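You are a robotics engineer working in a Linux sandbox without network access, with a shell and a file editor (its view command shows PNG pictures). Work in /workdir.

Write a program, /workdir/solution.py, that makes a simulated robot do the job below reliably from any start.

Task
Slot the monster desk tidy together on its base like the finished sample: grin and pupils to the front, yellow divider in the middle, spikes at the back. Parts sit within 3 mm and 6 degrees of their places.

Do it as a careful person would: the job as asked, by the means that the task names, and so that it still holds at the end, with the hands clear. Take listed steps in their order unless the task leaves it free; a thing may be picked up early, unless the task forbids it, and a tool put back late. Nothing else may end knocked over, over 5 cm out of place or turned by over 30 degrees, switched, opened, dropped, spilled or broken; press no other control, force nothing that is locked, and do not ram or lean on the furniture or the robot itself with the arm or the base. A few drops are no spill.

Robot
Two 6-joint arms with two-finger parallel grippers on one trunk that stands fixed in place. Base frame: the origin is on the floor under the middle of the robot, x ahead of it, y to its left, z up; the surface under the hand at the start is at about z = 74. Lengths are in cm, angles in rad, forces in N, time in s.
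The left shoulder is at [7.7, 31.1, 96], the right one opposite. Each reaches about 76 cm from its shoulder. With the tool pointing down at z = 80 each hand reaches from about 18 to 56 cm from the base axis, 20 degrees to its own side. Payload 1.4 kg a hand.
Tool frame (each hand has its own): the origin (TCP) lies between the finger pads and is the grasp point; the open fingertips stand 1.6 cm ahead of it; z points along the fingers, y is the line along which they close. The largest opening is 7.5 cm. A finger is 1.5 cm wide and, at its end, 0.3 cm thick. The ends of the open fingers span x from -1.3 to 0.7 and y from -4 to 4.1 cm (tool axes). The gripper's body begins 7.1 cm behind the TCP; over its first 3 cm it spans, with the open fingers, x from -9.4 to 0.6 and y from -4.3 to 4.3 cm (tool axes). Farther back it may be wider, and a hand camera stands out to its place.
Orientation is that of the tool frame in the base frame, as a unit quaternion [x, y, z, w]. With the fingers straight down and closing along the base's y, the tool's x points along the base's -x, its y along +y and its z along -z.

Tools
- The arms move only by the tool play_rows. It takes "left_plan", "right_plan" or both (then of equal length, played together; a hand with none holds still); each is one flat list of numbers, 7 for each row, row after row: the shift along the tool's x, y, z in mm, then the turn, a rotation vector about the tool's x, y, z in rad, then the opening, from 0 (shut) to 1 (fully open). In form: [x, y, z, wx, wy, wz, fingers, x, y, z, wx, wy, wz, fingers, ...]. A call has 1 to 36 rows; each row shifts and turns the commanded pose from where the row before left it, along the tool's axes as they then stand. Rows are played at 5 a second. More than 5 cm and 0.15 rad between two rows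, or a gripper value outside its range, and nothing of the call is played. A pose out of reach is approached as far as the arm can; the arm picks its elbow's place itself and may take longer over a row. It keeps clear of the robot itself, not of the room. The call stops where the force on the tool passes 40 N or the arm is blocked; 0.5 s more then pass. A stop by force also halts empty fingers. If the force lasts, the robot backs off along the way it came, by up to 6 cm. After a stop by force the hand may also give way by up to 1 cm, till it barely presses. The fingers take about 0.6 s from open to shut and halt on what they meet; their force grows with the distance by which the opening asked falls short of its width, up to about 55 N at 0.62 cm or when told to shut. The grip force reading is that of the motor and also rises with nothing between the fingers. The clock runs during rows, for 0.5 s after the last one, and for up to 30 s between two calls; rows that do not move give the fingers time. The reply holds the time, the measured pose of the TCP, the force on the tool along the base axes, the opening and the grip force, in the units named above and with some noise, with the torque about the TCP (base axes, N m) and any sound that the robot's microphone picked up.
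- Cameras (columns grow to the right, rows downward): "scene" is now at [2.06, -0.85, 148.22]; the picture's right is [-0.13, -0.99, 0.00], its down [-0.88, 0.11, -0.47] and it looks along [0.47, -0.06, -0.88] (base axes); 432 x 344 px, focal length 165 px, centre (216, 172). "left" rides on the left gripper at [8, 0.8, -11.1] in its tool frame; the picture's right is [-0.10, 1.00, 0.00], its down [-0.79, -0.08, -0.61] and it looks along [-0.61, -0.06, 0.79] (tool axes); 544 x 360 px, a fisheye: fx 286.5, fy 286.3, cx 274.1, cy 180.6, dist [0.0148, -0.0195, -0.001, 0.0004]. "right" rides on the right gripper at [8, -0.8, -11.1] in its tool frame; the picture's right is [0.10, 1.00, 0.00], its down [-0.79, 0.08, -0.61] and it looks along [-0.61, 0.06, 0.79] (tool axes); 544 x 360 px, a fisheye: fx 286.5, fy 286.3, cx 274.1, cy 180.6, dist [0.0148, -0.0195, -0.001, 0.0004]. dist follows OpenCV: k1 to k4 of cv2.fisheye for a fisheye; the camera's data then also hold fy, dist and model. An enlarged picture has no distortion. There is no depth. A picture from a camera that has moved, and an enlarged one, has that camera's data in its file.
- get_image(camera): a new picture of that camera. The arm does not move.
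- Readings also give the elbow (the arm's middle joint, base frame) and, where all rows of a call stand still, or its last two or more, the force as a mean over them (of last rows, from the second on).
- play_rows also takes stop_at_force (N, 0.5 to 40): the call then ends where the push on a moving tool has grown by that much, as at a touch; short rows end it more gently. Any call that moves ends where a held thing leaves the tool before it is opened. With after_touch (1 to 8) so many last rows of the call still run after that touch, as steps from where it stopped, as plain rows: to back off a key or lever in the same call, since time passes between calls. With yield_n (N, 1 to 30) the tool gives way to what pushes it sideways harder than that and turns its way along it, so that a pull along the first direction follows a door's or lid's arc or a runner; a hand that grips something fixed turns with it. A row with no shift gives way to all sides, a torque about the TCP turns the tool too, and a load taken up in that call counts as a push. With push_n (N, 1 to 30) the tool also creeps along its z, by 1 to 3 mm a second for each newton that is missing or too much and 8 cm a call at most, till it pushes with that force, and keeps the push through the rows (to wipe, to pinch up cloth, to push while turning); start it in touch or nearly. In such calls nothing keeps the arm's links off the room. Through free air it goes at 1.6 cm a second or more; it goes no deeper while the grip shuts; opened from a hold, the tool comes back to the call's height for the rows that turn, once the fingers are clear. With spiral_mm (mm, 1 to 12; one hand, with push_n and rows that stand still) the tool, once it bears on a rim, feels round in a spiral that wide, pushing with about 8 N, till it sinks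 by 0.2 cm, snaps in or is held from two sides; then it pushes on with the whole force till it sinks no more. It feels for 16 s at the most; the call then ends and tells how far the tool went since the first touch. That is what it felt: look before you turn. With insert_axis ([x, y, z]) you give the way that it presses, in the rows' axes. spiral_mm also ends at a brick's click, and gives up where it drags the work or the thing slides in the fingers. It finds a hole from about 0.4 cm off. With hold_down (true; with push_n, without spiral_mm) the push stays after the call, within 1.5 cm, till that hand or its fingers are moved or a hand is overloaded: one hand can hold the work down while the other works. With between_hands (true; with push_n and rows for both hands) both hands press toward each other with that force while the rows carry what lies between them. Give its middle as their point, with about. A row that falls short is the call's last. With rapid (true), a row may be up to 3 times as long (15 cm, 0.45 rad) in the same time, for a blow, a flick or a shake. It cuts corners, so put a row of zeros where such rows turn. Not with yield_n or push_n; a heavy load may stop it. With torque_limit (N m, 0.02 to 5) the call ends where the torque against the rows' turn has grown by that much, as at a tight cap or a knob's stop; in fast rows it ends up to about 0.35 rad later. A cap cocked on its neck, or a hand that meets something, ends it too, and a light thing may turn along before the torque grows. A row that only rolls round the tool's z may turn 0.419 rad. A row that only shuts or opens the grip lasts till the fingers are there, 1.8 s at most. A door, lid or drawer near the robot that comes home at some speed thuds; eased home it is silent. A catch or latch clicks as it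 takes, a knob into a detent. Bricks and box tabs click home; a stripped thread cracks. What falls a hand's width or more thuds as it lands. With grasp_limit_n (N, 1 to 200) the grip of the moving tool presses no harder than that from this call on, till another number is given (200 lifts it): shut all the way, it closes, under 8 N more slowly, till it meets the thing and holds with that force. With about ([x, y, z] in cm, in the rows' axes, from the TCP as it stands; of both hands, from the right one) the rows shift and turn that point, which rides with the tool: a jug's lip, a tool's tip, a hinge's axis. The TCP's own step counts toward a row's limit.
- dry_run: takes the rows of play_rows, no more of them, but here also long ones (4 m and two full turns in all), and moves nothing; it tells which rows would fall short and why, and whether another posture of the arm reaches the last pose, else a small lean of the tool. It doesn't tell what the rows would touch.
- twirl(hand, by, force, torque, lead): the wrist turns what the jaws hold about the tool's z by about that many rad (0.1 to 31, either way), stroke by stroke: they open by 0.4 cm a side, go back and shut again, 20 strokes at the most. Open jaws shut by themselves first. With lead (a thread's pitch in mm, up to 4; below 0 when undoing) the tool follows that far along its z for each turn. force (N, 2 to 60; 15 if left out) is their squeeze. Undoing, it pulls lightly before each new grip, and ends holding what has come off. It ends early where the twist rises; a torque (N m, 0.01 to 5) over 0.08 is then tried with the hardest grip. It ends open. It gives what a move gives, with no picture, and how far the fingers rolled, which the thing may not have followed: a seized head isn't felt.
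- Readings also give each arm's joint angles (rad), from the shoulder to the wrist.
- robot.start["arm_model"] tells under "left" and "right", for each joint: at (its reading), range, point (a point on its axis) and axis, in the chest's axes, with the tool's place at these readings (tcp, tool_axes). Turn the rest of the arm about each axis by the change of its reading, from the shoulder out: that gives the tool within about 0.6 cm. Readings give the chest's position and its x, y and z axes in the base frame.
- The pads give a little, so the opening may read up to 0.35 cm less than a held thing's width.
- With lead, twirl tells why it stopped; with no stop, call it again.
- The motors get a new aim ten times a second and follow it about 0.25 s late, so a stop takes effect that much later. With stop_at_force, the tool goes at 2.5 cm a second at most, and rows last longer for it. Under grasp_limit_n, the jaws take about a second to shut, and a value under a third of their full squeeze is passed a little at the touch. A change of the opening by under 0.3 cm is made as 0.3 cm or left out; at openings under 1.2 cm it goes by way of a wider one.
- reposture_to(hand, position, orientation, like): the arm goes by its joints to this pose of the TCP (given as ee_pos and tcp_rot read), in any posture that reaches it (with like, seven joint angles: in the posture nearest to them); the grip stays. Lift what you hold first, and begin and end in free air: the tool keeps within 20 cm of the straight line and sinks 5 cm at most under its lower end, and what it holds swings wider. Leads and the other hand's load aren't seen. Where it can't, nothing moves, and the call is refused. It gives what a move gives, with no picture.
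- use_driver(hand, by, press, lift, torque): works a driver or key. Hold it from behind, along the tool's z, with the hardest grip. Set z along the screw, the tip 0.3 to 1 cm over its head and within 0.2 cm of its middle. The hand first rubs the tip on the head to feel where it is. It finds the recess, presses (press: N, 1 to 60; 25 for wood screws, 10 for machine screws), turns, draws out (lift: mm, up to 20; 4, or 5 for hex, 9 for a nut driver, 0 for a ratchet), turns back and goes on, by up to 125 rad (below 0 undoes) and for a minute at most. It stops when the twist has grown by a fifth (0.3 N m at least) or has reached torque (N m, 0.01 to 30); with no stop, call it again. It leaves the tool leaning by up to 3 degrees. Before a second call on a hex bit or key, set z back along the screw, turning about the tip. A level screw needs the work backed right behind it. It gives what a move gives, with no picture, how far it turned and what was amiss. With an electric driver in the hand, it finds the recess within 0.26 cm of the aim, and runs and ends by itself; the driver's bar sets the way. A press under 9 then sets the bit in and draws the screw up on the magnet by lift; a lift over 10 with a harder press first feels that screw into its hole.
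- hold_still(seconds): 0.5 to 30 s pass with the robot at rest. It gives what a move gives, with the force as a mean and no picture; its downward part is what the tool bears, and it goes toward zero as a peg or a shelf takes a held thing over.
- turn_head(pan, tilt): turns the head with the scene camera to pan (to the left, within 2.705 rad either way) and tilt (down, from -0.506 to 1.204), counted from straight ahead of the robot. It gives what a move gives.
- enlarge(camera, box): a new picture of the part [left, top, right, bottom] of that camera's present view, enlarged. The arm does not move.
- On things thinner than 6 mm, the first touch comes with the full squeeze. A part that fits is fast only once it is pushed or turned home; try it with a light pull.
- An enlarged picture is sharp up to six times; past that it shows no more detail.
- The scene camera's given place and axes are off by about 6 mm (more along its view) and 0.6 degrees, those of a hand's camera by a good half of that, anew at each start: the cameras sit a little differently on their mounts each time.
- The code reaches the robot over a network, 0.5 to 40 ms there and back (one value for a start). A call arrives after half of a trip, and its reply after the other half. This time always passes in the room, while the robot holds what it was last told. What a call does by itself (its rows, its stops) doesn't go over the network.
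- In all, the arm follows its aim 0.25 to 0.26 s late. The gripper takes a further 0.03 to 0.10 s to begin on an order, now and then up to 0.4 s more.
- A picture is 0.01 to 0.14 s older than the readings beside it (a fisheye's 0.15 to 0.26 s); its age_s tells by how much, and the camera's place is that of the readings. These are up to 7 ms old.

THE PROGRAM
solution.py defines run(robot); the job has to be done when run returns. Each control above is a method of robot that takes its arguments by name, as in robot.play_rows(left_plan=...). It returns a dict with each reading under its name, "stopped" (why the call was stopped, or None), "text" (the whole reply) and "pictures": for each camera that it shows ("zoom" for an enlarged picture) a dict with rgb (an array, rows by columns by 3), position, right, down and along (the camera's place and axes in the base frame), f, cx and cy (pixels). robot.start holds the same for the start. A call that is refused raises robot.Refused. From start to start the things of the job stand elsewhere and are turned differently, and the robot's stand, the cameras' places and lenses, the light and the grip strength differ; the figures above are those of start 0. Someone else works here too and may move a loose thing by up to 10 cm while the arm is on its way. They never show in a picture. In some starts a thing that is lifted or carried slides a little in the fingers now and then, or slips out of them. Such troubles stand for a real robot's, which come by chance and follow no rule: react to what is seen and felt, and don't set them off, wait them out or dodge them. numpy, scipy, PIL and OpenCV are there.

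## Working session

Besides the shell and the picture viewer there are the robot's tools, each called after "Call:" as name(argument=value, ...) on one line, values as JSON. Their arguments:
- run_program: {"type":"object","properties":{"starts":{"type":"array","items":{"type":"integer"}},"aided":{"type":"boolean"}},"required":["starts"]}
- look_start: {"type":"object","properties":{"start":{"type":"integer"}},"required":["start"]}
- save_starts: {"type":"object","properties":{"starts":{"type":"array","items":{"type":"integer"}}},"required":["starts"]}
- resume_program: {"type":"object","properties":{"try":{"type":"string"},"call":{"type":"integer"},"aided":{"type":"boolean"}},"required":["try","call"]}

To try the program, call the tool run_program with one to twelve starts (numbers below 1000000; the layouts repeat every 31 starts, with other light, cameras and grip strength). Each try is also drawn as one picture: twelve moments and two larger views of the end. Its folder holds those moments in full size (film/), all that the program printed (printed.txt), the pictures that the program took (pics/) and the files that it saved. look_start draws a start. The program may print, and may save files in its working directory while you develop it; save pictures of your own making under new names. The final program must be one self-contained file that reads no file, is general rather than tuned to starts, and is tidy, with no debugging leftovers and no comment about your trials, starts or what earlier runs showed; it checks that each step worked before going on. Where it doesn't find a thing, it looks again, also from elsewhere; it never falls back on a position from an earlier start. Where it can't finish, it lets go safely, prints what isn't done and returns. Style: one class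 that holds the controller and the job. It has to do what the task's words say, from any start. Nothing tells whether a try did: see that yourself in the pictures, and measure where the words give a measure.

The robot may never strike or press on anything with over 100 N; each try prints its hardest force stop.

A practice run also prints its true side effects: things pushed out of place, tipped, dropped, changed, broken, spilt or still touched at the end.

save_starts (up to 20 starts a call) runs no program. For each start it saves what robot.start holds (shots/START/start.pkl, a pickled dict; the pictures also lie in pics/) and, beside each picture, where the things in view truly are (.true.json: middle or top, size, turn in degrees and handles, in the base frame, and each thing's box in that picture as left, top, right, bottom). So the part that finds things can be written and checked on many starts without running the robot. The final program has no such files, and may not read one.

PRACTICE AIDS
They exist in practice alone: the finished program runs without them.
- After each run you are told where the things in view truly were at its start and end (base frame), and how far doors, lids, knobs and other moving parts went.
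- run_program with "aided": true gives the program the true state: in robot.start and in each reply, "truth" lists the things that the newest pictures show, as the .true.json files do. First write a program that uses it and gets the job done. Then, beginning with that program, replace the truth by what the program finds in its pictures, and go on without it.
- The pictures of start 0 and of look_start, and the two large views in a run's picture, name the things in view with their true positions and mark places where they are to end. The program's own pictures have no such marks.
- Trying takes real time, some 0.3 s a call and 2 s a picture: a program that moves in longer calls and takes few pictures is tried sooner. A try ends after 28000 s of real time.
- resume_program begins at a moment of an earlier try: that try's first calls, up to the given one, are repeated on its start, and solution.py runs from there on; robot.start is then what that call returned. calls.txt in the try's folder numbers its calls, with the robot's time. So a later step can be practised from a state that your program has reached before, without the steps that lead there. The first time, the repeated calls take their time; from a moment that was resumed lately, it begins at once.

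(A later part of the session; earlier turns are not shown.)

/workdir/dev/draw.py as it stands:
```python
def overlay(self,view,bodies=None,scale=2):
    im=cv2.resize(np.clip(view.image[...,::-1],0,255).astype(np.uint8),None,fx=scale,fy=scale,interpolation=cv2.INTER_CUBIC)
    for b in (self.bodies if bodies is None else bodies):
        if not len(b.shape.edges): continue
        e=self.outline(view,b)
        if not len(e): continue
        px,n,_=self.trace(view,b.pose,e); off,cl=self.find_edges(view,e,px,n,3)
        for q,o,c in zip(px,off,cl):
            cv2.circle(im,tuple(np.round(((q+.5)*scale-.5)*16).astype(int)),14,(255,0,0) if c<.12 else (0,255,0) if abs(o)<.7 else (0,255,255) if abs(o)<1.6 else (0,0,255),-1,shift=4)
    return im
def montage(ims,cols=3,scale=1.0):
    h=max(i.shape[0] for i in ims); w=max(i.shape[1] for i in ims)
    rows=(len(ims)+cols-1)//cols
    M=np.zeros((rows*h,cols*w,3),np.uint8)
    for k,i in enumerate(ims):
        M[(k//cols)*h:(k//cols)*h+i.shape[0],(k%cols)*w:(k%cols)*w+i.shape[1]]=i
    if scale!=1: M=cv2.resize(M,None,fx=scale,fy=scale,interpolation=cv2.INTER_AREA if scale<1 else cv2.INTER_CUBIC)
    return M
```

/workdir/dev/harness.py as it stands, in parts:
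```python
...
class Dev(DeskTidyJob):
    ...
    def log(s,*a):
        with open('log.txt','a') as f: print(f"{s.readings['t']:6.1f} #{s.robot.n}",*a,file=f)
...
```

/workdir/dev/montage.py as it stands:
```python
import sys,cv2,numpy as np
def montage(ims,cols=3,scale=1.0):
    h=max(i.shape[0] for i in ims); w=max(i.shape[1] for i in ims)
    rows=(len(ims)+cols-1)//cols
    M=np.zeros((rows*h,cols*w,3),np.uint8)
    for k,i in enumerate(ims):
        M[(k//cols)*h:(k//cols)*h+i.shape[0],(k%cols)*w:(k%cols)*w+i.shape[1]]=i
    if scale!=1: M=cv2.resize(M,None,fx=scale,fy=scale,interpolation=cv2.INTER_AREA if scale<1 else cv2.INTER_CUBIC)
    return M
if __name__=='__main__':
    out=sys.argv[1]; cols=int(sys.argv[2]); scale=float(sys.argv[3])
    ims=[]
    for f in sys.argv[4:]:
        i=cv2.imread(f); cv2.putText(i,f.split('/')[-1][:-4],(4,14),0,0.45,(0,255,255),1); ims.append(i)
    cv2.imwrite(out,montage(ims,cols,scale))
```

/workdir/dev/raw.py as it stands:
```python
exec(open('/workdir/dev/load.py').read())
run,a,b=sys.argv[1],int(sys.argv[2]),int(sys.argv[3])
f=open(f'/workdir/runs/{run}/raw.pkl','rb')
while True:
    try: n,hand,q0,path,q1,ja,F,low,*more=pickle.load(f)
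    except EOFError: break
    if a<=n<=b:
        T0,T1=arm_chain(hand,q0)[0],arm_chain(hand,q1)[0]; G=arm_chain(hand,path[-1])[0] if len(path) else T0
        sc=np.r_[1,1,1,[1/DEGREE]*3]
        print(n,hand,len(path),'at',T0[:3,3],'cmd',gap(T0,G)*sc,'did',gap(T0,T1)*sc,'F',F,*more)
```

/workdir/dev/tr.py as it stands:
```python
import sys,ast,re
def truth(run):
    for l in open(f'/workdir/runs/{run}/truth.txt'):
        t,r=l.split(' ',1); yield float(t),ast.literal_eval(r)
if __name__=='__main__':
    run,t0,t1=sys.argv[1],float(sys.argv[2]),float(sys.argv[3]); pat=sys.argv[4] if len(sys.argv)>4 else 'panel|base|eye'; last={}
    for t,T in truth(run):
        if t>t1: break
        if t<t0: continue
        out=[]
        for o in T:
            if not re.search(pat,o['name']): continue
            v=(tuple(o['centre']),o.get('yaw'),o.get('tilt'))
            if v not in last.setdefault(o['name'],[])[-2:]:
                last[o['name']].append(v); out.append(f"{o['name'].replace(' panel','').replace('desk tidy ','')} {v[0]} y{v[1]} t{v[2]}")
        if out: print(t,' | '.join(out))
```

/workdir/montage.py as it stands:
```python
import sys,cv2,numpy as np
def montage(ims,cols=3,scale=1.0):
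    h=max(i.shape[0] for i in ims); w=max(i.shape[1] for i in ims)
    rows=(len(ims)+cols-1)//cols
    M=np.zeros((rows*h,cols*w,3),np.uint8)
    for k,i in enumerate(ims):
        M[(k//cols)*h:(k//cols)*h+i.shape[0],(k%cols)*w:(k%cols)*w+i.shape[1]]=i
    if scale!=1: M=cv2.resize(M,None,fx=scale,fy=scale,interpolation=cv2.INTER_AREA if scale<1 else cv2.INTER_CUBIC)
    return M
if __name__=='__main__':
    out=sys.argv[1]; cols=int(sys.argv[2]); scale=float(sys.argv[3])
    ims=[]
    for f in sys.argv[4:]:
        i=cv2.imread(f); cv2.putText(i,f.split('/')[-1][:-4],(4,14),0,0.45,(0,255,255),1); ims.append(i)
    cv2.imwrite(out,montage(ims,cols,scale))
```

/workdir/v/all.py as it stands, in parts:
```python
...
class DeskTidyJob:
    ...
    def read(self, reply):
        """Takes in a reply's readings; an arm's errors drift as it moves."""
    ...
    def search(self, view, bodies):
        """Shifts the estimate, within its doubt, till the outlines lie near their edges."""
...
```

View /workdir/v/m.png

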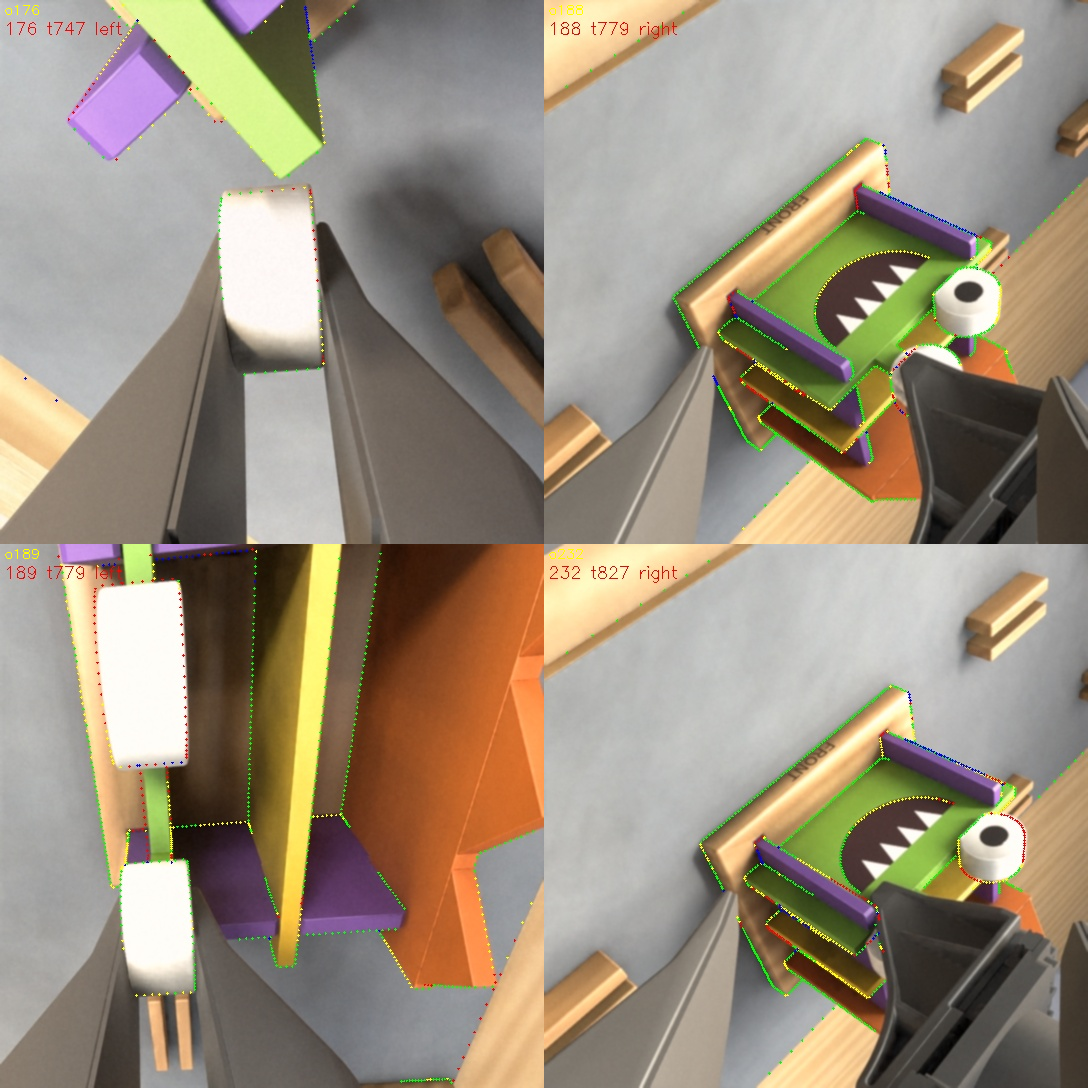

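```bash
cd /workdir && grep -E "look|made out|EXAM" runs/037_start97/log.txt | sed -n 3,9p | cut -c1-160; awk '$1>=690 && $1<=746' runs/037_start120/log.txt | grep -E "look|made out|EXAM" | cut -c1-200; python3 montage.py v/m.png 2 1.0 runs/037_start97/o005.jpg runs/037_start97/o006.jpg runs/037_start120/o172.jpg runs/037_start120/o173.jpg; ls runs/037_start97 | grep -v "^o[0-9]" | tr '\n' ' '; cat dev/load.py; cat dev/ed.py
```

```text
  46.5 #18     look 4 right cam 2.5mm 0.61d sam:31/0.87  
  46.5 #18 made out eye 5 (array([ 38.4, -35.9,  74. ]), np.float64(0.93)) cpu 1.4
  51.8 #20     look 6 right cam 1.0mm 0.16d eye*:75/0.76 d[ 0.  -0.4  0.1 -0.9  1.2  0.5] 
  51.8 #20 EXAMINED eye [ 38.4 -35.8  75.5] z [-0.03  0.04  1.  ] y [ 0.99 -0.15  0.03] 
  54.5 #22     look 7 right cam 0.7mm 0.67d sam:174/0.90 eye:75/0.84  
  54.5 #22 made out eye 8 (array([ 28.5, -29. ,  74. ]), np.float64(0.76)) cpu 1.3
  62.8 #24     look 9 right cam 1.5mm 0.40d eye*:73/0.53 d[-1.5 -1.  -0.   1.  -0.1  0.3] 
 697.1 #430     look 170 None cam 0.2mm 0.01d sam:1114/0.82 sid:138/0.91 sid:81/1.00 spi:198/0.98 div:147/0.98 fac:295/0.96 bas:241/0.84 eye:75/1.00  
 704.4 #432     look 171 right cam 2.5mm 0.40d sam:65/1.00 sid:57/1.00 spi:41/1.00 div:53/0.89 fac:133/0.98 bas:125/0.92  
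 704.4 #432 made out eye 172 (array([34.3, -2.7, 74.9]), np.float64(0.86)) cpu 1.4
 712.8 #434     look 173 right cam 1.6mm 0.31d sam:76/0.87 sid:59/1.00 div:8/1.00 fac:112/0.99 bas:84/0.80 eye*:72/0.82 d[-1.1 -2.   0.5  1.8 -1.1 -0.5] 
 712.8 #434 EXAMINED eye [34.4 -3.  76.4] z [-0.   -0.03  1.  ] y [ 0.84 -0.54 -0.01] 
 735.7 #441     look 174 left cam 4.7mm 0.88d sid:47/1.00 div:33/0.91 fac:72/0.71 bas:49/0.84 eye*:47/0.85 d[ 0.6 -3.   0.4  0.8  0.5 -2.3] 
 737.6 #443     look 175 left cam 0.2mm 0.04d sid:41/0.98 fac:57/0.65 bas:38/0.92 eye*:42/0.93 d[-0.5 -0.1  0.8 -0.2 -0.4 -0. ] 
calls.txt ck1077.pkl ck1087.pkl ck1198.pkl ck1208.pkl ck121.pkl ck1316.pkl ck1327.pkl ck1432.pkl ck1435.pkl ck1444.pkl ck1558.pkl ck1561.pkl ck163.pkl ck263.pkl ck326.pkl ck331.pkl ck344.pkl ck412.pkl ck464.pkl ck597.pkl ck611.pkl ck69.pkl ck726.pkl ck736.pkl ck841.pkl ck851.pkl ck959.pkl ck969.pkl film film.png log.txt ob12.pkl ob16.pkl ob19.pkl ob214.pkl ob22.pkl ob25.pkl ob729.pkl ob730.pkl ob870.pkl ob9.pkl pics printed.txt raw.pkl solution.py truth.txt import os; os.environ['OPENBLAS_NUM_THREADS']='1'
import glob,pickle,time,sys
exec(compile(''.join(open(f).read() for f in sorted(glob.glob('/workdir/src/*.py')))+open('/workdir/dev/draw.py').read(),'/workdir/v/all.py','exec'))
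open('/workdir/v/all.py','w').write(''.join(open(f).read() for f in sorted(glob.glob('/workdir/src/*.py')))+open('/workdir/dev/draw.py').read())
np.set_printoptions(precision=2,suppress=True,linewidth=200)
class Fake:
    def __init__(s,n,L):
        s.start=pickle.load(open(f'/workdir/shots/{n}/start.pkl','rb')); s.L=L; s.i=0
    def get_image(s,camera): return {**s.L[0]['state'],'pictures':{'scene':s.L[0]['pic']}}
    def enlarge(s,camera,box):
        s.i=s.i%4+1; return {'pictures':{'zoom':s.L[s.i]['pic']}}
def yaw(P): return np.degrees(np.arctan2(P[1,0],P[0,0]))
def ck(path):
    j=DeskTidyJob.__new__(DeskTidyJob); j.__dict__=pickle.load(open('/workdir/runs/'+path+'.pkl','rb')); j.__dict__.setdefault('base',j.named('base')[0]); j.__dict__.setdefault('board',j.named('board')[0]); j.__dict__.setdefault('setbacks',0); return j
def teleport(j,h,T,w=None):
    a=j.arms[h]; a.angles=j.solve(h,T)[0]; a.reading=arm_chain(h,a.angles)[0]
    if w is not None: a.width=w; a.gripper.shape=gripper_shape(w)
    j.refresh()
def sub(f,a,b,n=1):
    f='/workdir/src/'+[x for x in __import__('os').listdir('/workdir/src') if x.startswith(f)][0]; s=open(f).read(); assert a in s,(f,a); open(f,'w').write(s.replace(a,b,n))
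def redef(name,text):
    """replace a method (with its decorators) by new text"""
    import re,glob
    for f in glob.glob('/workdir/src/*.py'):
        s=open(f).read(); m=re.search(r'^(    @\w+\n)?    def '+name+r'\(',s,re.M)
        if m:
            e=re.search(r'(?<=\n)(    @|    def |    # ----|\S)',s[m.end():]); end=m.end()+e.start() if e else len(s)
            open(f,'w').write(s[:m.start()]+(text.strip('\n')+'\n'+('\n' if e else '') if text else '')+s[end:]); return
    raise KeyError(name)
```

View /workdir/v/m.png

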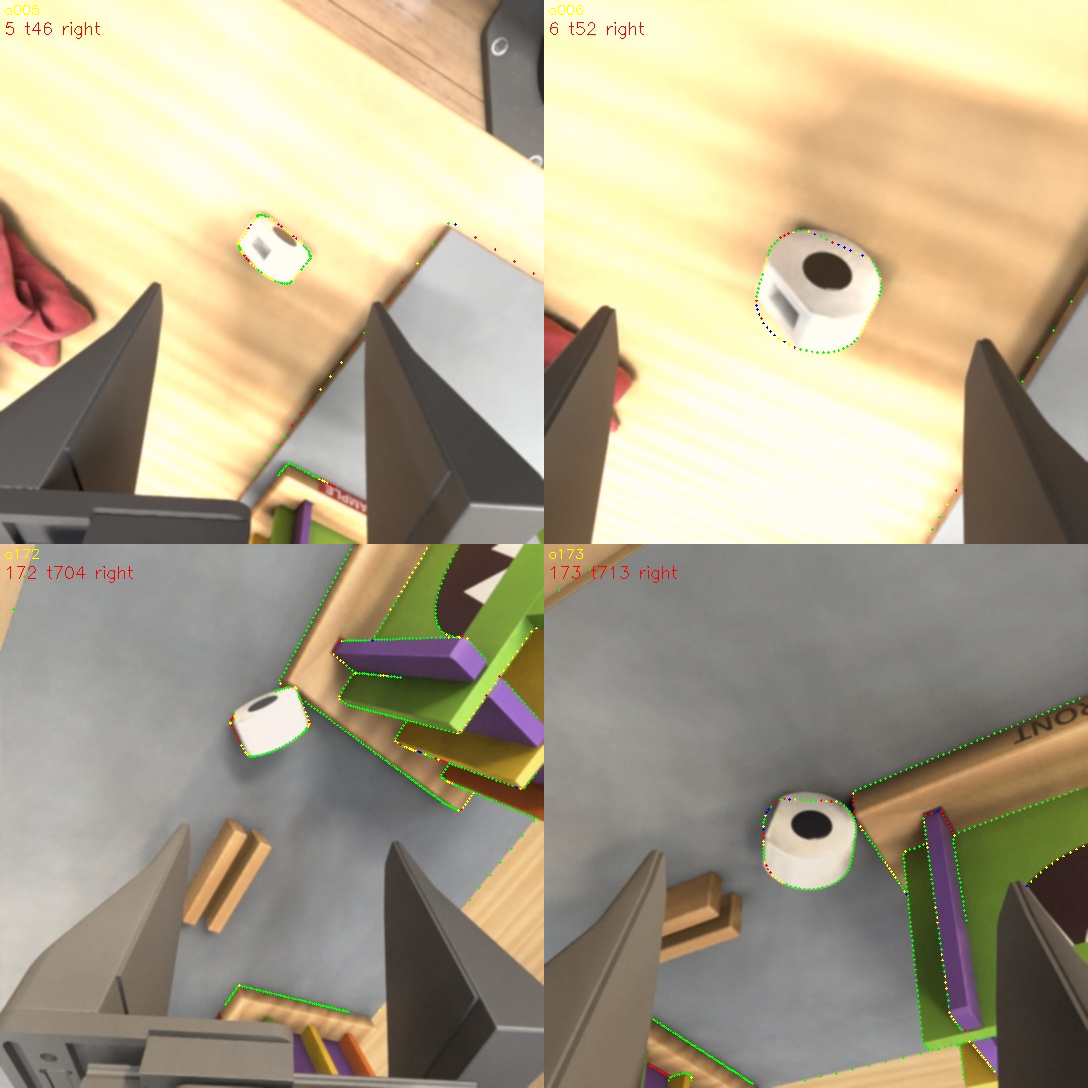

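```bash
cd /workdir && for d in runs/*; do grep -H -A1 "left the tool" $d/log.txt 2>/dev/null | grep TROUBLE | cut -c1-110; done; ls -d runs/* | wc -l; cat dev/t38.py; cat dev/t46.py; cat dev/draw.py | head -30; cat dev/x5.py dev/x6.py
```

```text
runs/030_start15/log.txt- 258.3 #173 TROUBLE the divider slipped out of the right hand
runs/030_start15/log.txt- 340.8 #211 TROUBLE the right hand was stopped on its way
runs/030_start15/log.txt- 443.2 #272 TROUBLE the divider slipped out of the left hand
runs/030_start15/log.txt- 584.9 #346 TROUBLE the right hand was stopped on its way
runs/030_start15/log.txt- 700.3 #410 TROUBLE the divider slipped out of the right hand
runs/030_start15/log.txt- 763.7 #447 TROUBLE the divider slipped out of the left hand
runs/030_start15/log.txt- 832.8 #487 TROUBLE the divider slipped out of the left hand
runs/030_start22/log.txt- 263.3 #179 TROUBLE the divider slipped out of the left hand
runs/030_start22/log.txt- 344.4 #233 TROUBLE the divider slipped out of the left hand
runs/030_start28/log.txt- 250.3 #141 TROUBLE the divider slipped out of the left hand
runs/033_start33/log.txt- 249.3 #157 TROUBLE the divider slipped out of the left hand
runs/037_start101/log.txt- 609.3 #399 TROUBLE the eye slipped out of the right hand
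runs/037_start110/log.txt- 297.7 #177 TROUBLE the divider slipped out of the left hand
runs/037_start120/log.txt- 689.9 #421 TROUBLE the eye slipped out of the left hand
51
exec(open('/workdir/dev/load.py').read())
j=ck(sys.argv[1]); kind=sys.argv[2]
b=j.named(kind)[0]; st=j.origin(b)
for side,h in enumerate(HANDS):
    for i in np.flatnonzero(np.isfinite(st.costs[side])):
        g=GRASPS[kind][i]; c0=st.costs[side,i]; j.is_free(b,st,side,i); T=st.tools[i]
        qq=j.solve(h,np.array([j.backed_off(T,back) for back in (0,1.5,3,4.5)]))[0]
        print(h,i,g.firm,round(g.lean/DEGREE),'ahead',T[:3,2],'at',T[:3,3],f"{c0:.1f} {st.costs[side,i]:.1f}",j.clearance(h,qq,g.opening,j.besides(b),[]).min().round(2),j.clearance(h,qq,g.opening,[b],[]).min().round(2),[(o.kind,j.clearance(h,qq,g.opening,[o],[]).min().round(2)) for o in j.besides(b) if j.clearance(h,qq,g.opening,[o],[]).min()<0.5])
exec(open('/workdir/dev/load.py').read())
j=ck('033_start12/ck412'); e=j.loose('eye')[0]; m=j.plan(e,'right eye'); print(m.cost,m.hand,m.grasp.pose[:3,2:].T,m.action.func.__name__)
for h in HANDS: print(j.clearance(h,j.solve(h,shift(*PARKING[h])@TOOL_DOWN)[0][None],7.5,[],[]))
def overlay(self,view,bodies=None,scale=2):
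    im=cv2.resize(np.clip(view.image[...,::-1],0,255).astype(np.uint8),None,fx=scale,fy=scale,interpolation=cv2.INTER_CUBIC)
    for b in (self.bodies if bodies is None else bodies):
        if not len(b.shape.edges): continue
        e=self.outline(view,b)
        if not len(e): continue
        px,n,_=self.trace(view,b.pose,e); off,cl=self.find_edges(view,e,px,n,3)
        for q,o,c in zip(px,off,cl):
            cv2.circle(im,tuple(np.round(((q+.5)*scale-.5)*16).astype(int)),14,(255,0,0) if c<.12 else (0,255,0) if abs(o)<.7 else (0,255,255) if abs(o)<1.6 else (0,0,255),-1,shift=4)
    return im
def montage(ims,cols=3,scale=1.0):
    h=max(i.shape[0] for i in ims); w=max(i.shape[1] for i in ims)
    rows=(len(ims)+cols-1)//cols
    M=np.zeros((rows*h,cols*w,3),np.uint8)
    for k,i in enumerate(ims):
        M[(k//cols)*h:(k//cols)*h+i.shape[0],(k%cols)*w:(k%cols)*w+i.shape[1]]=i
    if scale!=1: M=cv2.resize(M,None,fx=scale,fy=scale,interpolation=cv2.INTER_AREA if scale<1 else cv2.INTER_CUBIC)
    return M
def experiment(j):
    j.run()
RESUME='/workdir/runs/030_start22/ck27.pkl'
MAX_DRAG=8
def experiment(j):
    for seat in ('right side','left side','divider','divider','divider'):
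        try:
            if not j.occupant(seat): j.advance(seat)
        except Trouble as e:
            j.log('TROUBLE',e); j.setbacks+=1
```

```bash
cd /workdir && python3 dev/tr.py 037_start110 280 460 divider | tail -12; python3 dev/t38.py 037_start110/ck243 divider 2>&1 | tail -30
```

```text
281.0 divider (60.5, 24.5, 78.9) y-90.0 t0
292.3 divider (60.3, 24.5, 78.9) y-90.0 t5
296.4 divider (61.1, 24.7, 77.4) y-89.0 t81
297.7 divider (61.1, 24.7, 77.2) y-89.0 t90
341.3 divider (62.2, 24.7, 76.9) y-89.0 t63
342.2 divider (64.4, 24.7, 75.9) y-90.0 t65
345.1 divider (64.5, 24.7, 75.9) y-90.0 t65
347.5 divider (64.5, 24.7, 75.9) y-91.0 t65
left 976 True -4 ahead [ 0.92  0.16 -0.35] at [61.83 20.89 77.39] 1.6 inf -1.54 0.78 [('side', np.float64(-1.54)), ('stand', np.float64(-0.39)), ('board', np.float64(0.17))]
left 977 True -4 ahead [ 0.92  0.16 -0.35] at [61.83 20.89 77.39] 2.2 inf -3.68 0.78 [('side', np.float64(-3.68)), ('stand', np.float64(-0.09)), ('base', np.float64(-0.65)), ('board', np.float64(-0.24))]
left 978 True -4 ahead [ 0.88  0.33 -0.33] at [61.83 20.85 77.38] 0.8 inf -1.48 0.78 [('side', np.float64(-1.48)), ('stand', np.float64(-0.35)), ('board', np.float64(0.06))]
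left 979 True -4 ahead [ 0.88  0.33 -0.33] at [61.83 20.85 77.38] 1.3 inf -3.81 0.78 [('side', np.float64(-3.81)), ('stand', np.float64(-0.15)), ('base', np.float64(-0.67)), ('board', np.float64(-0.44)), ('room', np.float64(-0.01))]
left 980 True -4 ahead [ 0.82  0.48 -0.31] at [61.85 20.82 77.38] 2.2 inf -1.81 0.78 [('side', np.float64(-1.81)), ('stand', np.float64(-0.41)), ('base', np.float64(0.4)), ('board', np.float64(-0.09))]
left 999 True -7 ahead [ 0.81 -0.52 -0.27] at [61.73 21.02 77.43] 1.2 inf -2.23 0.79 [('spiked', np.float64(-2.23)), ('stand', np.float64(0.03)), ('stand', np.float64(-0.39)), ('board', np.float64(-0.36))]
left 1000 True -7 ahead [ 0.89 -0.36 -0.29] at [61.72 20.99 77.44] 1.6 inf -0.44 0.79 [('spiked', np.float64(0.1)), ('stand', np.float64(-0.41)), ('board', np.float64(-0.44)), ('room', np.float64(-0.14))]
left 1001 True -7 ahead [ 0.89 -0.36 -0.29] at [61.72 20.99 77.44] 1.3 inf -0.47 0.79 [('spiked', np.float64(-0.1)), ('stand', np.float64(-0.4)), ('base', np.float64(-0.47)), ('board', np.float64(-0.23))]
left 1002 True -7 ahead [ 0.93 -0.19 -0.3 ] at [61.71 20.96 77.44] 3.0 inf -0.45 0.79 [('side', np.float64(-0.31)), ('stand', np.float64(-0.4)), ('board', np.float64(-0.45)), ('room', np.float64(0.43))]
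left 1003 True -7 ahead [ 0.93 -0.19 -0.3 ] at [61.71 20.96 77.44] 1.3 inf -0.53 0.79 [('side', np.float64(0.27)), ('stand', np.float64(-0.28)), ('base', np.float64(-0.53)), ('board', np.float64(-0.13))]
left 1004 True -7 ahead [ 0.95 -0.02 -0.31] at [61.7  20.92 77.44] 2.7 inf -2.5 0.8 [('side', np.float64(-2.5)), ('stand', np.float64(-0.42)), ('board', np.float64(-0.08))]
left 1005 True -7 ahead [ 0.95 -0.02 -0.31] at [61.7  20.92 77.44] 2.0 inf -0.77 0.8 [('side', np.float64(-0.77)), ('stand', np.float64(-0.06)), ('base', np.float64(-0.65)), ('board', np.float64(-0.09))]
left 1006 True -7 ahead [ 0.94  0.16 -0.3 ] at [61.71 20.89 77.44] 1.2 inf -1.54 0.79 [('side', np.float64(-1.54)), ('stand', np.float64(-0.38)), ('board', np.float64(-0.14))]
left 1007 True -7 ahead [ 0.94  0.16 -0.3 ] at [61.71 20.89 77.44] 2.3 inf -3.68 0.79 [('side', np.float64(-3.68)), ('stand', np.float64(-0.12)), ('base', np.float64(-0.68)), ('board', np.float64(-0.45)), ('room', np.float64(0.39))]
left 1008 True -7 ahead [ 0.9   0.32 -0.29] at [61.71 20.85 77.44] 1.5 inf -1.48 0.79 [('side', np.float64(-1.48)), ('stand', np.float64(-0.4)), ('board', np.float64(-0.23))]
left 1009 True -7 ahead [ 0.9   0.32 -0.29] at [61.71 20.85 77.44] 2.0 inf -3.82 0.79 [('side', np.float64(-3.82)), ('stand', np.float64(-0.19)), ('base', np.float64(-0.65)), ('board', np.float64(-0.45)), ('room', np.float64(-0.18))]
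left 1010 True -7 ahead [ 0.83  0.48 -0.26] at [61.73 20.82 77.43] 1.5 inf -1.8 0.79 [('side', np.float64(-1.8)), ('stand', np.float64(-0.34)), ('base', np.float64(0.0)), ('board', np.float64(-0.37))]
left 1030 True -10 ahead [ 0.9  -0.36 -0.24] at [61.6  20.99 77.49] 2.1 inf -0.45 0.75 [('stand', np.float64(0.42)), ('spiked', np.float64(0.19)), ('stand', np.float64(-0.4)), ('board', np.float64(-0.45)), ('room', np.float64(-0.28))]
left 1035 True -10 ahead [ 0.97 -0.02 -0.26] at [61.59 20.93 77.5 ] 1.5 inf -0.76 0.76 [('side', np.float64(-0.76)), ('stand', np.float64(-0.06)), ('base', np.float64(-0.68)), ('board', np.float64(-0.36))]
left 1036 True -10 ahead [ 0.96  0.16 -0.25] at [61.59 20.89 77.5 ] 4.1 inf -1.55 0.74 [('stand', np.float64(0.48)), ('side', np.float64(-1.55)), ('stand', np.float64(-0.41)), ('board', np.float64(-0.39))]
left 1037 True -10 ahead [ 0.96  0.16 -0.25] at [61.59 20.89 77.5 ] 1.2 inf -3.67 0.75 [('side', np.float64(-3.67)), ('stand', np.float64(-0.12)), ('base', np.float64(-0.66)), ('board', np.float64(-0.45)), ('room', np.float64(0.16))]
left 1038 True -10 ahead [ 0.91  0.32 -0.24] at [61.6  20.86 77.49] 1.6 inf -1.49 0.74 [('stand', np.float64(0.18)), ('side', np.float64(-1.49)), ('stand', np.float64(-0.38)), ('board', np.float64(-0.43)), ('room', np.float64(0.43))]
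left 1039 True -10 ahead [ 0.91  0.32 -0.24] at [61.6  20.86 77.49] 0.8 inf -3.83 0.75 [('side', np.float64(-3.83)), ('stand', np.float64(-0.19)), ('base', np.float64(-0.68)), ('board', np.float64(-0.45)), ('room', np.float64(-0.32))]
left 1040 True -10 ahead [ 0.85  0.48 -0.22] at [61.61 20.82 77.49] 1.6 inf -1.8 0.74 [('stand', np.float64(0.15)), ('side', np.float64(-1.8)), ('stand', np.float64(-0.4)), ('base', np.float64(-0.22)), ('board', np.float64(-0.43)), ('room', np.float64(0.31))]
left 1050 True 0 ahead [ 0.86  0.33 -0.39] at [62.59 19.24 77.01] 2.1 inf -1.82 0.8 [('side', np.float64(-1.82)), ('stand', np.float64(-0.16)), ('board', np.float64(0.13))]
left 1051 True 0 ahead [ 0.86  0.33 -0.39] at [62.59 19.24 77.01] 0.8 inf -2.16 0.8 [('side', np.float64(-2.16)), ('base', np.float64(-0.67)), ('board', np.float64(-0.43)), ('room', np.float64(-0.11))]
left 1052 True 0 ahead [ 0.8   0.49 -0.36] at [62.61 19.21 77.01] 2.6 inf -3.38 0.8 [('side', np.float64(-0.74)), ('side', np.float64(-3.38)), ('stand', np.float64(0.19)), ('base', np.float64(-0.18)), ('board', np.float64(-0.05))]
left 1137 True 0 ahead [ 0.78 -0.51 -0.36] at [62.83 30.6  77.03] 2.1 inf -2.46 0.8 [('spiked', np.float64(-2.46)), ('stand', np.float64(-0.14)), ('board', np.float64(-0.02))]
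left 1138 True 0 ahead [ 0.85 -0.36 -0.4 ] at [62.82 30.57 77.04] 1.1 inf -0.45 0.8 [('spiked', np.float64(-0.3)), ('stand', np.float64(-0.38)), ('board', np.float64(-0.45)), ('room', np.float64(-0.05))]
left 1139 True 0 ahead [ 0.85 -0.36 -0.4 ] at [62.82 30.57 77.04] 1.6 inf -1.51 0.8 [('spiked', np.float64(-1.51)), ('stand', np.float64(0.29)), ('board', np.float64(0.16))]
```

```bash
cd /workdir && grep -H "left the tool" runs/*/log.txt | cut -c6-75; for r in 037_start110 033_start33; do grep -B9 -m1 "left the tool" runs/$r/log.txt | cut -c1-150; done; python3 dev/raw.py 037_start110 171 177; sed -n '171,178p' runs/037_start110/calls.txt | cut -c1-250
```

```text
023_start33/log.txt: 513.8 #352 STOPPED stopped in row 9 (right hand):
023_start44/log.txt: 300.6 #219 STOPPED stopped in row 6 (left hand): 
030_start15/log.txt: 257.0 #172 STOPPED stopped in row 5 (right hand):
030_start15/log.txt: 339.5 #210 STOPPED stopped in row 2 (right hand):
030_start15/log.txt: 369.4 #232 STOPPED stopped in row 3 (right hand):
030_start15/log.txt: 441.8 #271 STOPPED stopped in row 5 (left hand): 
030_start15/log.txt: 507.7 #307 STOPPED stopped in row 6 (right hand):
030_start15/log.txt: 583.6 #345 STOPPED stopped in row 2 (right hand):
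030_start15/log.txt: 699.0 #409 STOPPED stopped in row 6 (right hand):
030_start15/log.txt: 762.4 #446 STOPPED stopped in row 5 (left hand): 
030_start15/log.txt: 831.5 #486 STOPPED stopped in row 7 (left hand): 
030_start22/log.txt: 261.9 #178 STOPPED stopped in row 3 (left hand): 
030_start22/log.txt: 343.0 #232 STOPPED stopped in row 4 (left hand): 
030_start28/log.txt: 249.0 #140 STOPPED stopped in row 7 (left hand): 
033_start33/log.txt: 247.9 #156 STOPPED stopped in row 5 (left hand): 
037_start101/log.txt: 608.0 #398 STOPPED stopped in row 10 (right hand
037_start110/log.txt: 296.4 #176 STOPPED stopped in row 7 (left hand):
037_start120/log.txt: 688.6 #420 STOPPED stopped in row 7 (left hand):
 266.1 #160 SEATS right side:0.8mm/0.2d left side:0.0mm/0.0d
 266.1 #160 ADVANCE divider
 266.1 #160 plan divider None [60.7 24.6 74.8] 2.93 left [ 0.34  0.   -0.94 -2.07  0.    7.19] w 0.6 lean 7 insert cpu 0.6
 283.0 #165     steer left 0.09/0.20
 283.0 #166     look 60 left cam 1.9mm 0.35d sid:19/1.00 spi:54/1.00 div*:184/0.84 bas:183/0.63 d[ 0.1 -0.   0.1 -0.1 -0.  -0. ] 
 285.8 #168     steer left 0.50/0.20
 285.8 #169     look 61 left cam 2.0mm 0.20d sid:18/1.00 spi:59/0.98 div*:184/0.97 bas:160/0.69 d[ 0.1 -0.1  0.1 -0.1 -0.  -0. ] 
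 289.4 #172     steer left 0.18/0.12
 294.2 #175     steer left 0.46/0.35
 296.4 #176 STOPPED stopped in row 7 (left hand): the held thing left the tool; the commanded pose is now the measured one t: 296.4
 217.0 #139 plan divider None [56.6 13.6 74.8] 0.23 left [ 0.5   0.   -0.87 -0.1   0.    6.87] w 0.6 lean 0 insert cpu 0.1
 234.3 #145     steer left 0.13/0.20
 234.3 #146     look 61 left cam 2.1mm 0.65d sid:19/0.05 sid:30/0.87 spi:7/1.00 div*:157/0.85 bas:211/0.75 eye:73/0.32 d[ 0.1 -0.1  0.1  0.   0.   0. 
 237.4 #148     steer left 0.24/0.20
 237.4 #149     look 62 left cam 2.5mm 0.45d sam:118/0.87 sid:56/0.98 spi:19/1.00 div*:176/0.85 bas:192/0.86 eye:73/0.58 d[ 0.  -0.1  0.   0.   0.   0
 241.3 #152     steer left 0.16/0.12
 245.5 #154     steer left 0.43/0.60
 245.5 #154 TAKEN left 0.51 44.7 rise 3.17
 245.5 #155     look 63 left cam 0.4mm 0.11d sam:44/0.84 sid:40/0.88 sid:121/0.87 div*:165/0.87 bas:194/0.79 eye:7/0.14 d[-0.3  0.4 -0.6  0.1  0.2  0.
 247.9 #156 STOPPED stopped in row 5 (left hand): the held thing left the tool; the commanded pose is now the measured one t: 247.9
171 left 1 at [60.91 26.28 83.4 ] cmd [-0.06  0.03 -0.37  0.17  0.1   0.16] did [-0.04 -0.01 -0.59  0.2   0.14  0.33] F [-0.1, 0.8, -0.6]
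172 left 1 at [60.87 26.27 82.81] cmd [-0.02  0.04  0.22 -0.03 -0.03 -0.17] did [ 0.04  0.07  0.06  0.01 -0.14  0.11] F [-1.3, 0.6, 0.4]
173 left 0 at [60.91 26.34 82.87] cmd [0. 0. 0. 0. 0. 0.] did [-0.49  0.06 -0.23  0.13  1.21  0.3 ] F [-0.1, 0.0, 1.3]
174 left 1 at [60.42 26.4  82.64] cmd [ 0.49 -0.06  0.23 -0.13 -1.21 -0.3 ] did [-0.03 -0.07  0.04 -0.01 -0.02 -0.08] F [-3.0, 0.0, -1.0]
175 left 1 at [60.39 26.33 82.68] cmd [ 0.52  0.01  0.19 -0.13 -1.19 -0.22] did [ 0.1   0.06  0.    0.1  -0.08 -0.06] F [0.4, -0.1, 0.4]
176 left 6 at [60.49 26.39 82.68] cmd [ 0.4  -0.02  3.79 -0.22 -1.1  -0.16] did [ 1.44 -0.08  4.08 -0.41 -4.26 -0.71] F [2.5, 0.1, 0.4]
177 left 0 at [61.93 26.31 86.76] cmd [0. 0. 0. 0. 0. 0.] did [-0.05 -0.   -0.03  0.05  0.08  0.08] F [-0.6, 0.4, -0.5]
171 288.5 s play_rows
172 289.4 s play_rows
173 292.3 s play_rows
174 293.3 s play_rows
175 294.2 s play_rows
176 296.4 s play_rows
177 297.7 s play_rows
178 303.7 s play_rows
```

```bash
cd /workdir && python3 - <<'E'
import glob,re
for f in sorted(glob.glob('runs/03[1-7]*/log.txt')):
    L=open(f).read().split('\n'); last=None
    for i,l in enumerate(L):
        if ' plan ' in l and 'None' in l and 'lean' in l: last=l
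        if ('TAKEN' in l or 'TROUBLE' in l) and last:
            if 'plan eye' not in last and ('lean 0' not in last or 'w 0.6' not in last):
                m=re.search(r'plan (\w+) None (\[.*?\]).* (left|right) .* w (\S+) lean (\S+) (\w+)',last); print(f[5:-8],*m.groups(),'|',l[12:70])
            last=None
E
```

```text
032_start22 divider [66.7 14.7 74.9] left 1.3 0 hand_over | TAKEN left 1.16 33.7 rise 3.60
033_start10 divider [60.8 13.9 74.8] left 0.6 10 insert | TAKEN left 0.52 31.9 rise 3.23
033_start10 spiked [57.4 29.5 75. ] left 0.6 7 hand_over | TAKEN left 0.58 33.2 rise 3.47
033_start15 divider [65.7  8.8 74.8] left 1.3 0 hand_over | TAKEN left 1.17 35.3 rise 3.64
033_start15 spiked [62.5 24.5 74.9] left 1.3 0 hand_over | TAKEN left 1.18 34.4 rise 3.52
033_start17 divider [59.8 24.7 74.8] left 0.6 4 insert | TROUBLE the left hand cannot reach its goal
033_start17 divider [60.1 24.9 74.9] left 0.6 7 insert | TAKEN left 0.52 52.9 rise 3.52
033_start28 divider [60.6 19.1 74.8] left 0.6 7 insert | TAKEN left 0.52 36.9 rise 4.13
033_start28 spiked [57.1 34.6 74.9] left 0.6 4 insert | TAKEN left 0.55 33.6 rise 3.84
033_start3 divider [60.7 21.3 74.9] left 0.6 10 insert | TAKEN left 0.49 53.6 rise 3.99
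033_start3 spiked [56.9 36.8 74.9] left 0.6 7 insert | TAKEN left 0.53 52.9 rise 3.65
033_start33 divider [55.2  9.7 75.2] left 1.3 0 hand_over | TAKEN left 1.15 39.5 rise 3.86
033_start44 divider [60.2 29.  74.8] left 0.6 -7 insert | TAKEN left 0.52 30.3 rise 3.43
037_start108 divider [66.3 10.1 74.9] left 1.3 0 hand_over | TAKEN left 1.18 35.0 rise 3.73
037_start108 spiked [62.8 25.7 75. ] left 1.3 0 hand_over | TAKEN left 1.2 34.7 rise 3.80
037_start110 divider [60.7 24.6 74.8] left 0.6 7 insert | TROUBLE the divider slipped out of the left hand
037_start110 divider [65.2 24.9 77.4] left 1.3 0 hand_over | TROUBLE the left hand missed the divider
037_start115 divider [66.1 15.6 74.9] left 1.3 0 hand_over | TAKEN left 1.17 34.0 rise 3.79
037_start115 spiked [62.3 31.1 74.9] left 1.3 0 hand_over | TAKEN left 1.19 30.7 rise 3.81
037_start3 divider [61.2 20.6 75. ] left 0.6 10 insert | TAKEN left 0.49 52.7 rise 3.77
037_start3 spiked [57.6 36.2 74.9] left 0.6 7 insert | TAKEN left 0.53 51.4 rise 3.46
037_start44 divider [60.7 29.6 74.8] left 0.6 10 insert | TAKEN left 0.52 30.8 rise 4.03
037_start97 divider [60.  29.5 74.8] left 0.6 7 insert | TAKEN left 0.53 32.2 rise 3.21
```

```bash
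cd /workdir && cat > dev/x11.py <<'E'
def run(robot):
    r=robot.start; R=Rotation.from_quat(r['left_tcp_rot']).as_matrix()
    def show(r):
        t=[(x['centre'],x['tilt']) for x in r.get('truth',[]) if 'divider' in x['name']]
        print(r['t'],r['left_ee_pos'],r['left_grip_width'],r['left_gripper_force'],r['left_wrist_force'],t[:1],r['stopped'])
    show(r)
    for i in range(10):
        r=robot.play_rows(left_plan=[*(R.T@(0,0,5.0)),0,0,0,0]); show(r)
    r=robot.play_rows(left_plan=[0]*7*10); show(r)
E
cat dev/build.sh; dev/build.sh dev/x11.py
```

```text
#!/bin/bash
# build.sh [experiment file]: dev build with logging; without an argument, the final program
cd /workdir
if [ -z "$1" ]; then cat src/*.py > solution.py; else cat $(ls src/*.py | grep -v 90_) dev/draw.py dev/harness.py $1 > solution.py; fi
python3 -c "import ast;ast.parse(open('solution.py').read())"
```

Call:
resume_program(try="037_start110", call=175, aided=true)

```text
start 110: the program ran to its end; ended at 305 s after 11 calls; force stops 0; side effects: none; picture: runs/038_start110/film.png
truly, at the start (base frame, cm): side panel middle [44.5, 24.5, 79.2], turned -90.0 degrees; side panel middle [44.5, 39.0, 79.2], turned -90.0 degrees; spiked panel middle [57.0, 40.0, 80.9], turned -90.0 degrees; divider panel middle [60.5, 24.5, 78.9], turned -90.0 degrees; face panel middle [46.0, -10.5, 79.5], turned -90.0 degrees; wooden eye middle [57.7, -6.8, 76.4], turned -107.0 degrees; wooden eye middle [45.4, -36.4, 74.8], turned 39.0 degrees; desk tidy base middle [50.5, 7.0, 75.6], turned -90.0 degrees; desk tidy project board middle [49.5, 7.0, 75.4], turned -90.0 degrees; finished desk tidy middle [58.3, -25.5, 81.6], turned -90.0 degrees
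truly, at the end (base frame, cm): side panel middle [50.5, 2.0, 79.9], turned 0.0 degrees; side panel middle [50.5, 12.0, 79.9], turned 180.0 degrees; spiked panel middle [57.0, 40.0, 80.9], turned -90.0 degrees; divider panel middle [61.1, 24.7, 77.2], turned -89.0 degrees; face panel middle [46.0, -10.5, 79.5], turned -90.0 degrees; wooden eye middle [37.9, -14.4, 76.4], turned -90.0 degrees; wooden eye middle [42.2, -41.1, 74.8], turned 31.0 degrees; desk tidy base middle [50.5, 7.0, 75.6], turned -90.0 degrees; desk tidy project board middle [49.5, 7.0, 75.4], turned -90.0 degrees; red jumper middle [53.3, -59.9, 76.7], its own corners (two of the hem, then the upper outer ends) [[54.2, -50.6, 74.5], [58.5, -71.1, 74.2], [52.2, -62.0, 74.1], [51.0, -60.7, 74.1]], the middle of its top edge [60.5, -62.4, 74.2], 15% lying open
294.2 [60.48, 26.41, 82.68] 0.58 7.6 [0.0, -0.3, 1.5] [([60.3, 24.5, 78.9], 5)] None
294.9 [60.44, 26.37, 82.74] 0.58 7.9 [-2.0, 0.3, -1.4] [([60.3, 24.5, 78.9], 5)] None
295.6 [60.43, 26.4, 83.02] 0.58 7.7 [-1.7, 1.2, -1.3] [([60.3, 24.5, 79.2], 5)] None
296.3 [60.42, 26.39, 83.52] 0.58 7.4 [-3.4, 0.1, -2.3] [([60.3, 24.5, 79.7], 5)] None
297.0 [60.44, 26.36, 83.94] 0.58 7.8 [0.6, -0.2, -2.0] [([60.2, 24.5, 80.0], 5)] None
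297.7 [60.43, 26.39, 84.4] 0.58 7.5 [-0.8, -0.3, -0.6] [([60.2, 24.5, 80.5], 5)] None
298.4 [60.86, 26.36, 85.24] 0.58 6.8 [1.0, -0.1, -1.1] [([60.8, 24.5, 81.3], 7)] None
299.7 [61.56, 26.34, 86.52] 0.0 27.3 [-0.4, -0.4, -1.1] [([61.1, 24.7, 77.2], 90)] stopped in row 1 (left hand): the held thing left the tool; the commanded pose is now the measured one
300.7 [61.51, 26.4, 86.59] 0.0 26.8 [0.5, -0.2, -0.3] [([61.1, 24.7, 77.2], 90)] stopped in row 1 (left hand): the held thing left the tool; the commanded pose is now the measured one
301.4 [61.47, 26.42, 86.98] 0.0 27.4 [-2.0, 0.6, -0.1] [([61.1, 24.7, 77.2], 90)] None
302.1 [61.47, 26.41, 87.54] 0.0 27.1 [-0.7, 1.7, -0.1] [([61.1, 24.7, 77.2], 90)] None
304.6 [61.48, 26.41, 87.54] 0.0 27.6 [-0.1, 0.1, 0.6] [([61.1, 24.7, 77.2], 90)] None
```

```bash
cd /workdir && awk '$1>=297 && $1<=348' runs/037_start110/log.txt | sed -E 's/ (sam|sid|spi|bas|fac|eye):[0-9]+\/[0-9.]+//g' | cut -c1-150 | tail -20; python3 dev/raw.py 037_start110 203 213 | cut -c1-150; cd runs/037_start110; python3 ../../montage.py ../../v/m.png 2 0.8 $(awk '$1>=328 && $1<=348 && $3=="look" {printf "o%03d.jpg ",$4}' log.txt)
```

```text
 297.7 #177 TROUBLE the divider slipped out of the left hand
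 304.7 #186     look 62 None cam 0.5mm 0.03d  
 304.7 #186 ADVANCE divider
 306.6 #194     look 63 None cam 0.2mm 0.01d  
 313.1 #196     look 64 left cam 1.7mm 0.42d  
 313.1 #196 made out divider 65 (array([65.4, 24.9, 77.4]), np.float64(0.95)) cpu 7.9
 325.6 #198     look 66 left cam 1.3mm 0.17d div*:281/0.96 d[ 0.1  0.2  1.  -1.2 -0.1 -0.1] 
 328.3 #200     look 67 left cam 1.3mm 0.23d div*:239/1.00 d[-0.5  0.3  0.2 -0.2  0.1  0.1] 
 328.3 #200 EXAMINED divider [61.2 24.9 77.4] z [-1.   -0.02 -0.01] y [-0.01  0.    1.  ] 
 328.3 #200 plan divider None [65.2 24.9 77.4] 9.59 left [ 0.   -0.87 -0.5   5.97  1.49  2.7 ] w 1.3 lean 0 hand_over cpu 1.8
 335.4 #202     steer left 0.13/0.20
 335.4 #203     look 68 left cam 1.9mm 0.27d div*:261/0.93 d[ 0.4 -0.3 -0.2 -0.1 -0.1  0. ] 
 338.0 #205     steer left 0.29/0.14
 338.0 #206     look 69 left cam 0.9mm 0.11d div*:260/0.97 d[ 0.2  0.1 -0.1 -0.1 -0.  -0.1] 
 340.1 #208     steer left 0.04/0.06
 340.1 #209     look 70 left cam 1.6mm 0.23d div*:256/0.95 d[ 0.1  0.1 -0.   0.   0.  -0.1] 
 343.2 #212     steer left 0.16/0.12
 346.4 #214 TROUBLE the left hand missed the divider
204 left 4 at [61.14 18.16 84.43] cmd [ 0.49 -0.36 -2.48  0.38  0.11 -0.18] did [ 0.25 -0.34 -2.66  0.42  0.37 -0.23] F [-0.7, -0.4, -0.1]
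205 left 1 at [61.39 17.82 81.77] cmd [ 0.24 -0.02  0.18 -0.04 -0.25  0.05] did [ 0.46 -0.06  0.37 -0.13 -0.62  0.09] F [-4.5, 0.4, -0.7]
207 left 2 at [61.85 17.76 82.14] cmd [ 0.38  0.1  -1.2   0.12  0.52  0.01] did [ 0.28 -0.02 -1.2   0.2   0.62  0.06] F [-1.0, -0.1, -0.5]
208 left 1 at [62.13 17.74 80.94] cmd [ 0.1   0.12 -0.   -0.08 -0.11 -0.05] did [ 0.09  0.13 -0.04 -0.04  0.    0.11] F [-0.8, 0.0, 0.3]
210 left 2 at [62.22 17.87 80.9 ] cmd [ 0.56  0.17 -0.74  0.01 -0.15  0.13] did [ 0.7   0.08 -0.51 -0.13 -0.47  0.08] F [-1.0, 0.0, 0.1]
211 left 1 at [62.92 17.95 80.39] cmd [-0.14  0.09 -0.23  0.14  0.32  0.04] did [-0.01  0.04 -0.13  0.11  0.    0.04] F [0.6, -0.1, 1.0]
212 left 1 at [62.91 17.99 80.26] cmd [-0.13  0.05 -0.1   0.03  0.32  0.01] did [ 0.01 -0.   -0.03 -0.   -0.   -0.  ] F [-1.0, -0.2, 0.3]
213 left 0 at [62.92 17.99 80.23] cmd [0. 0. 0. 0. 0. 0.] did [ 0.03  0.04 -0.02 -0.04  0.    0.11] F [-0.1, -0.6, 0.3]
```

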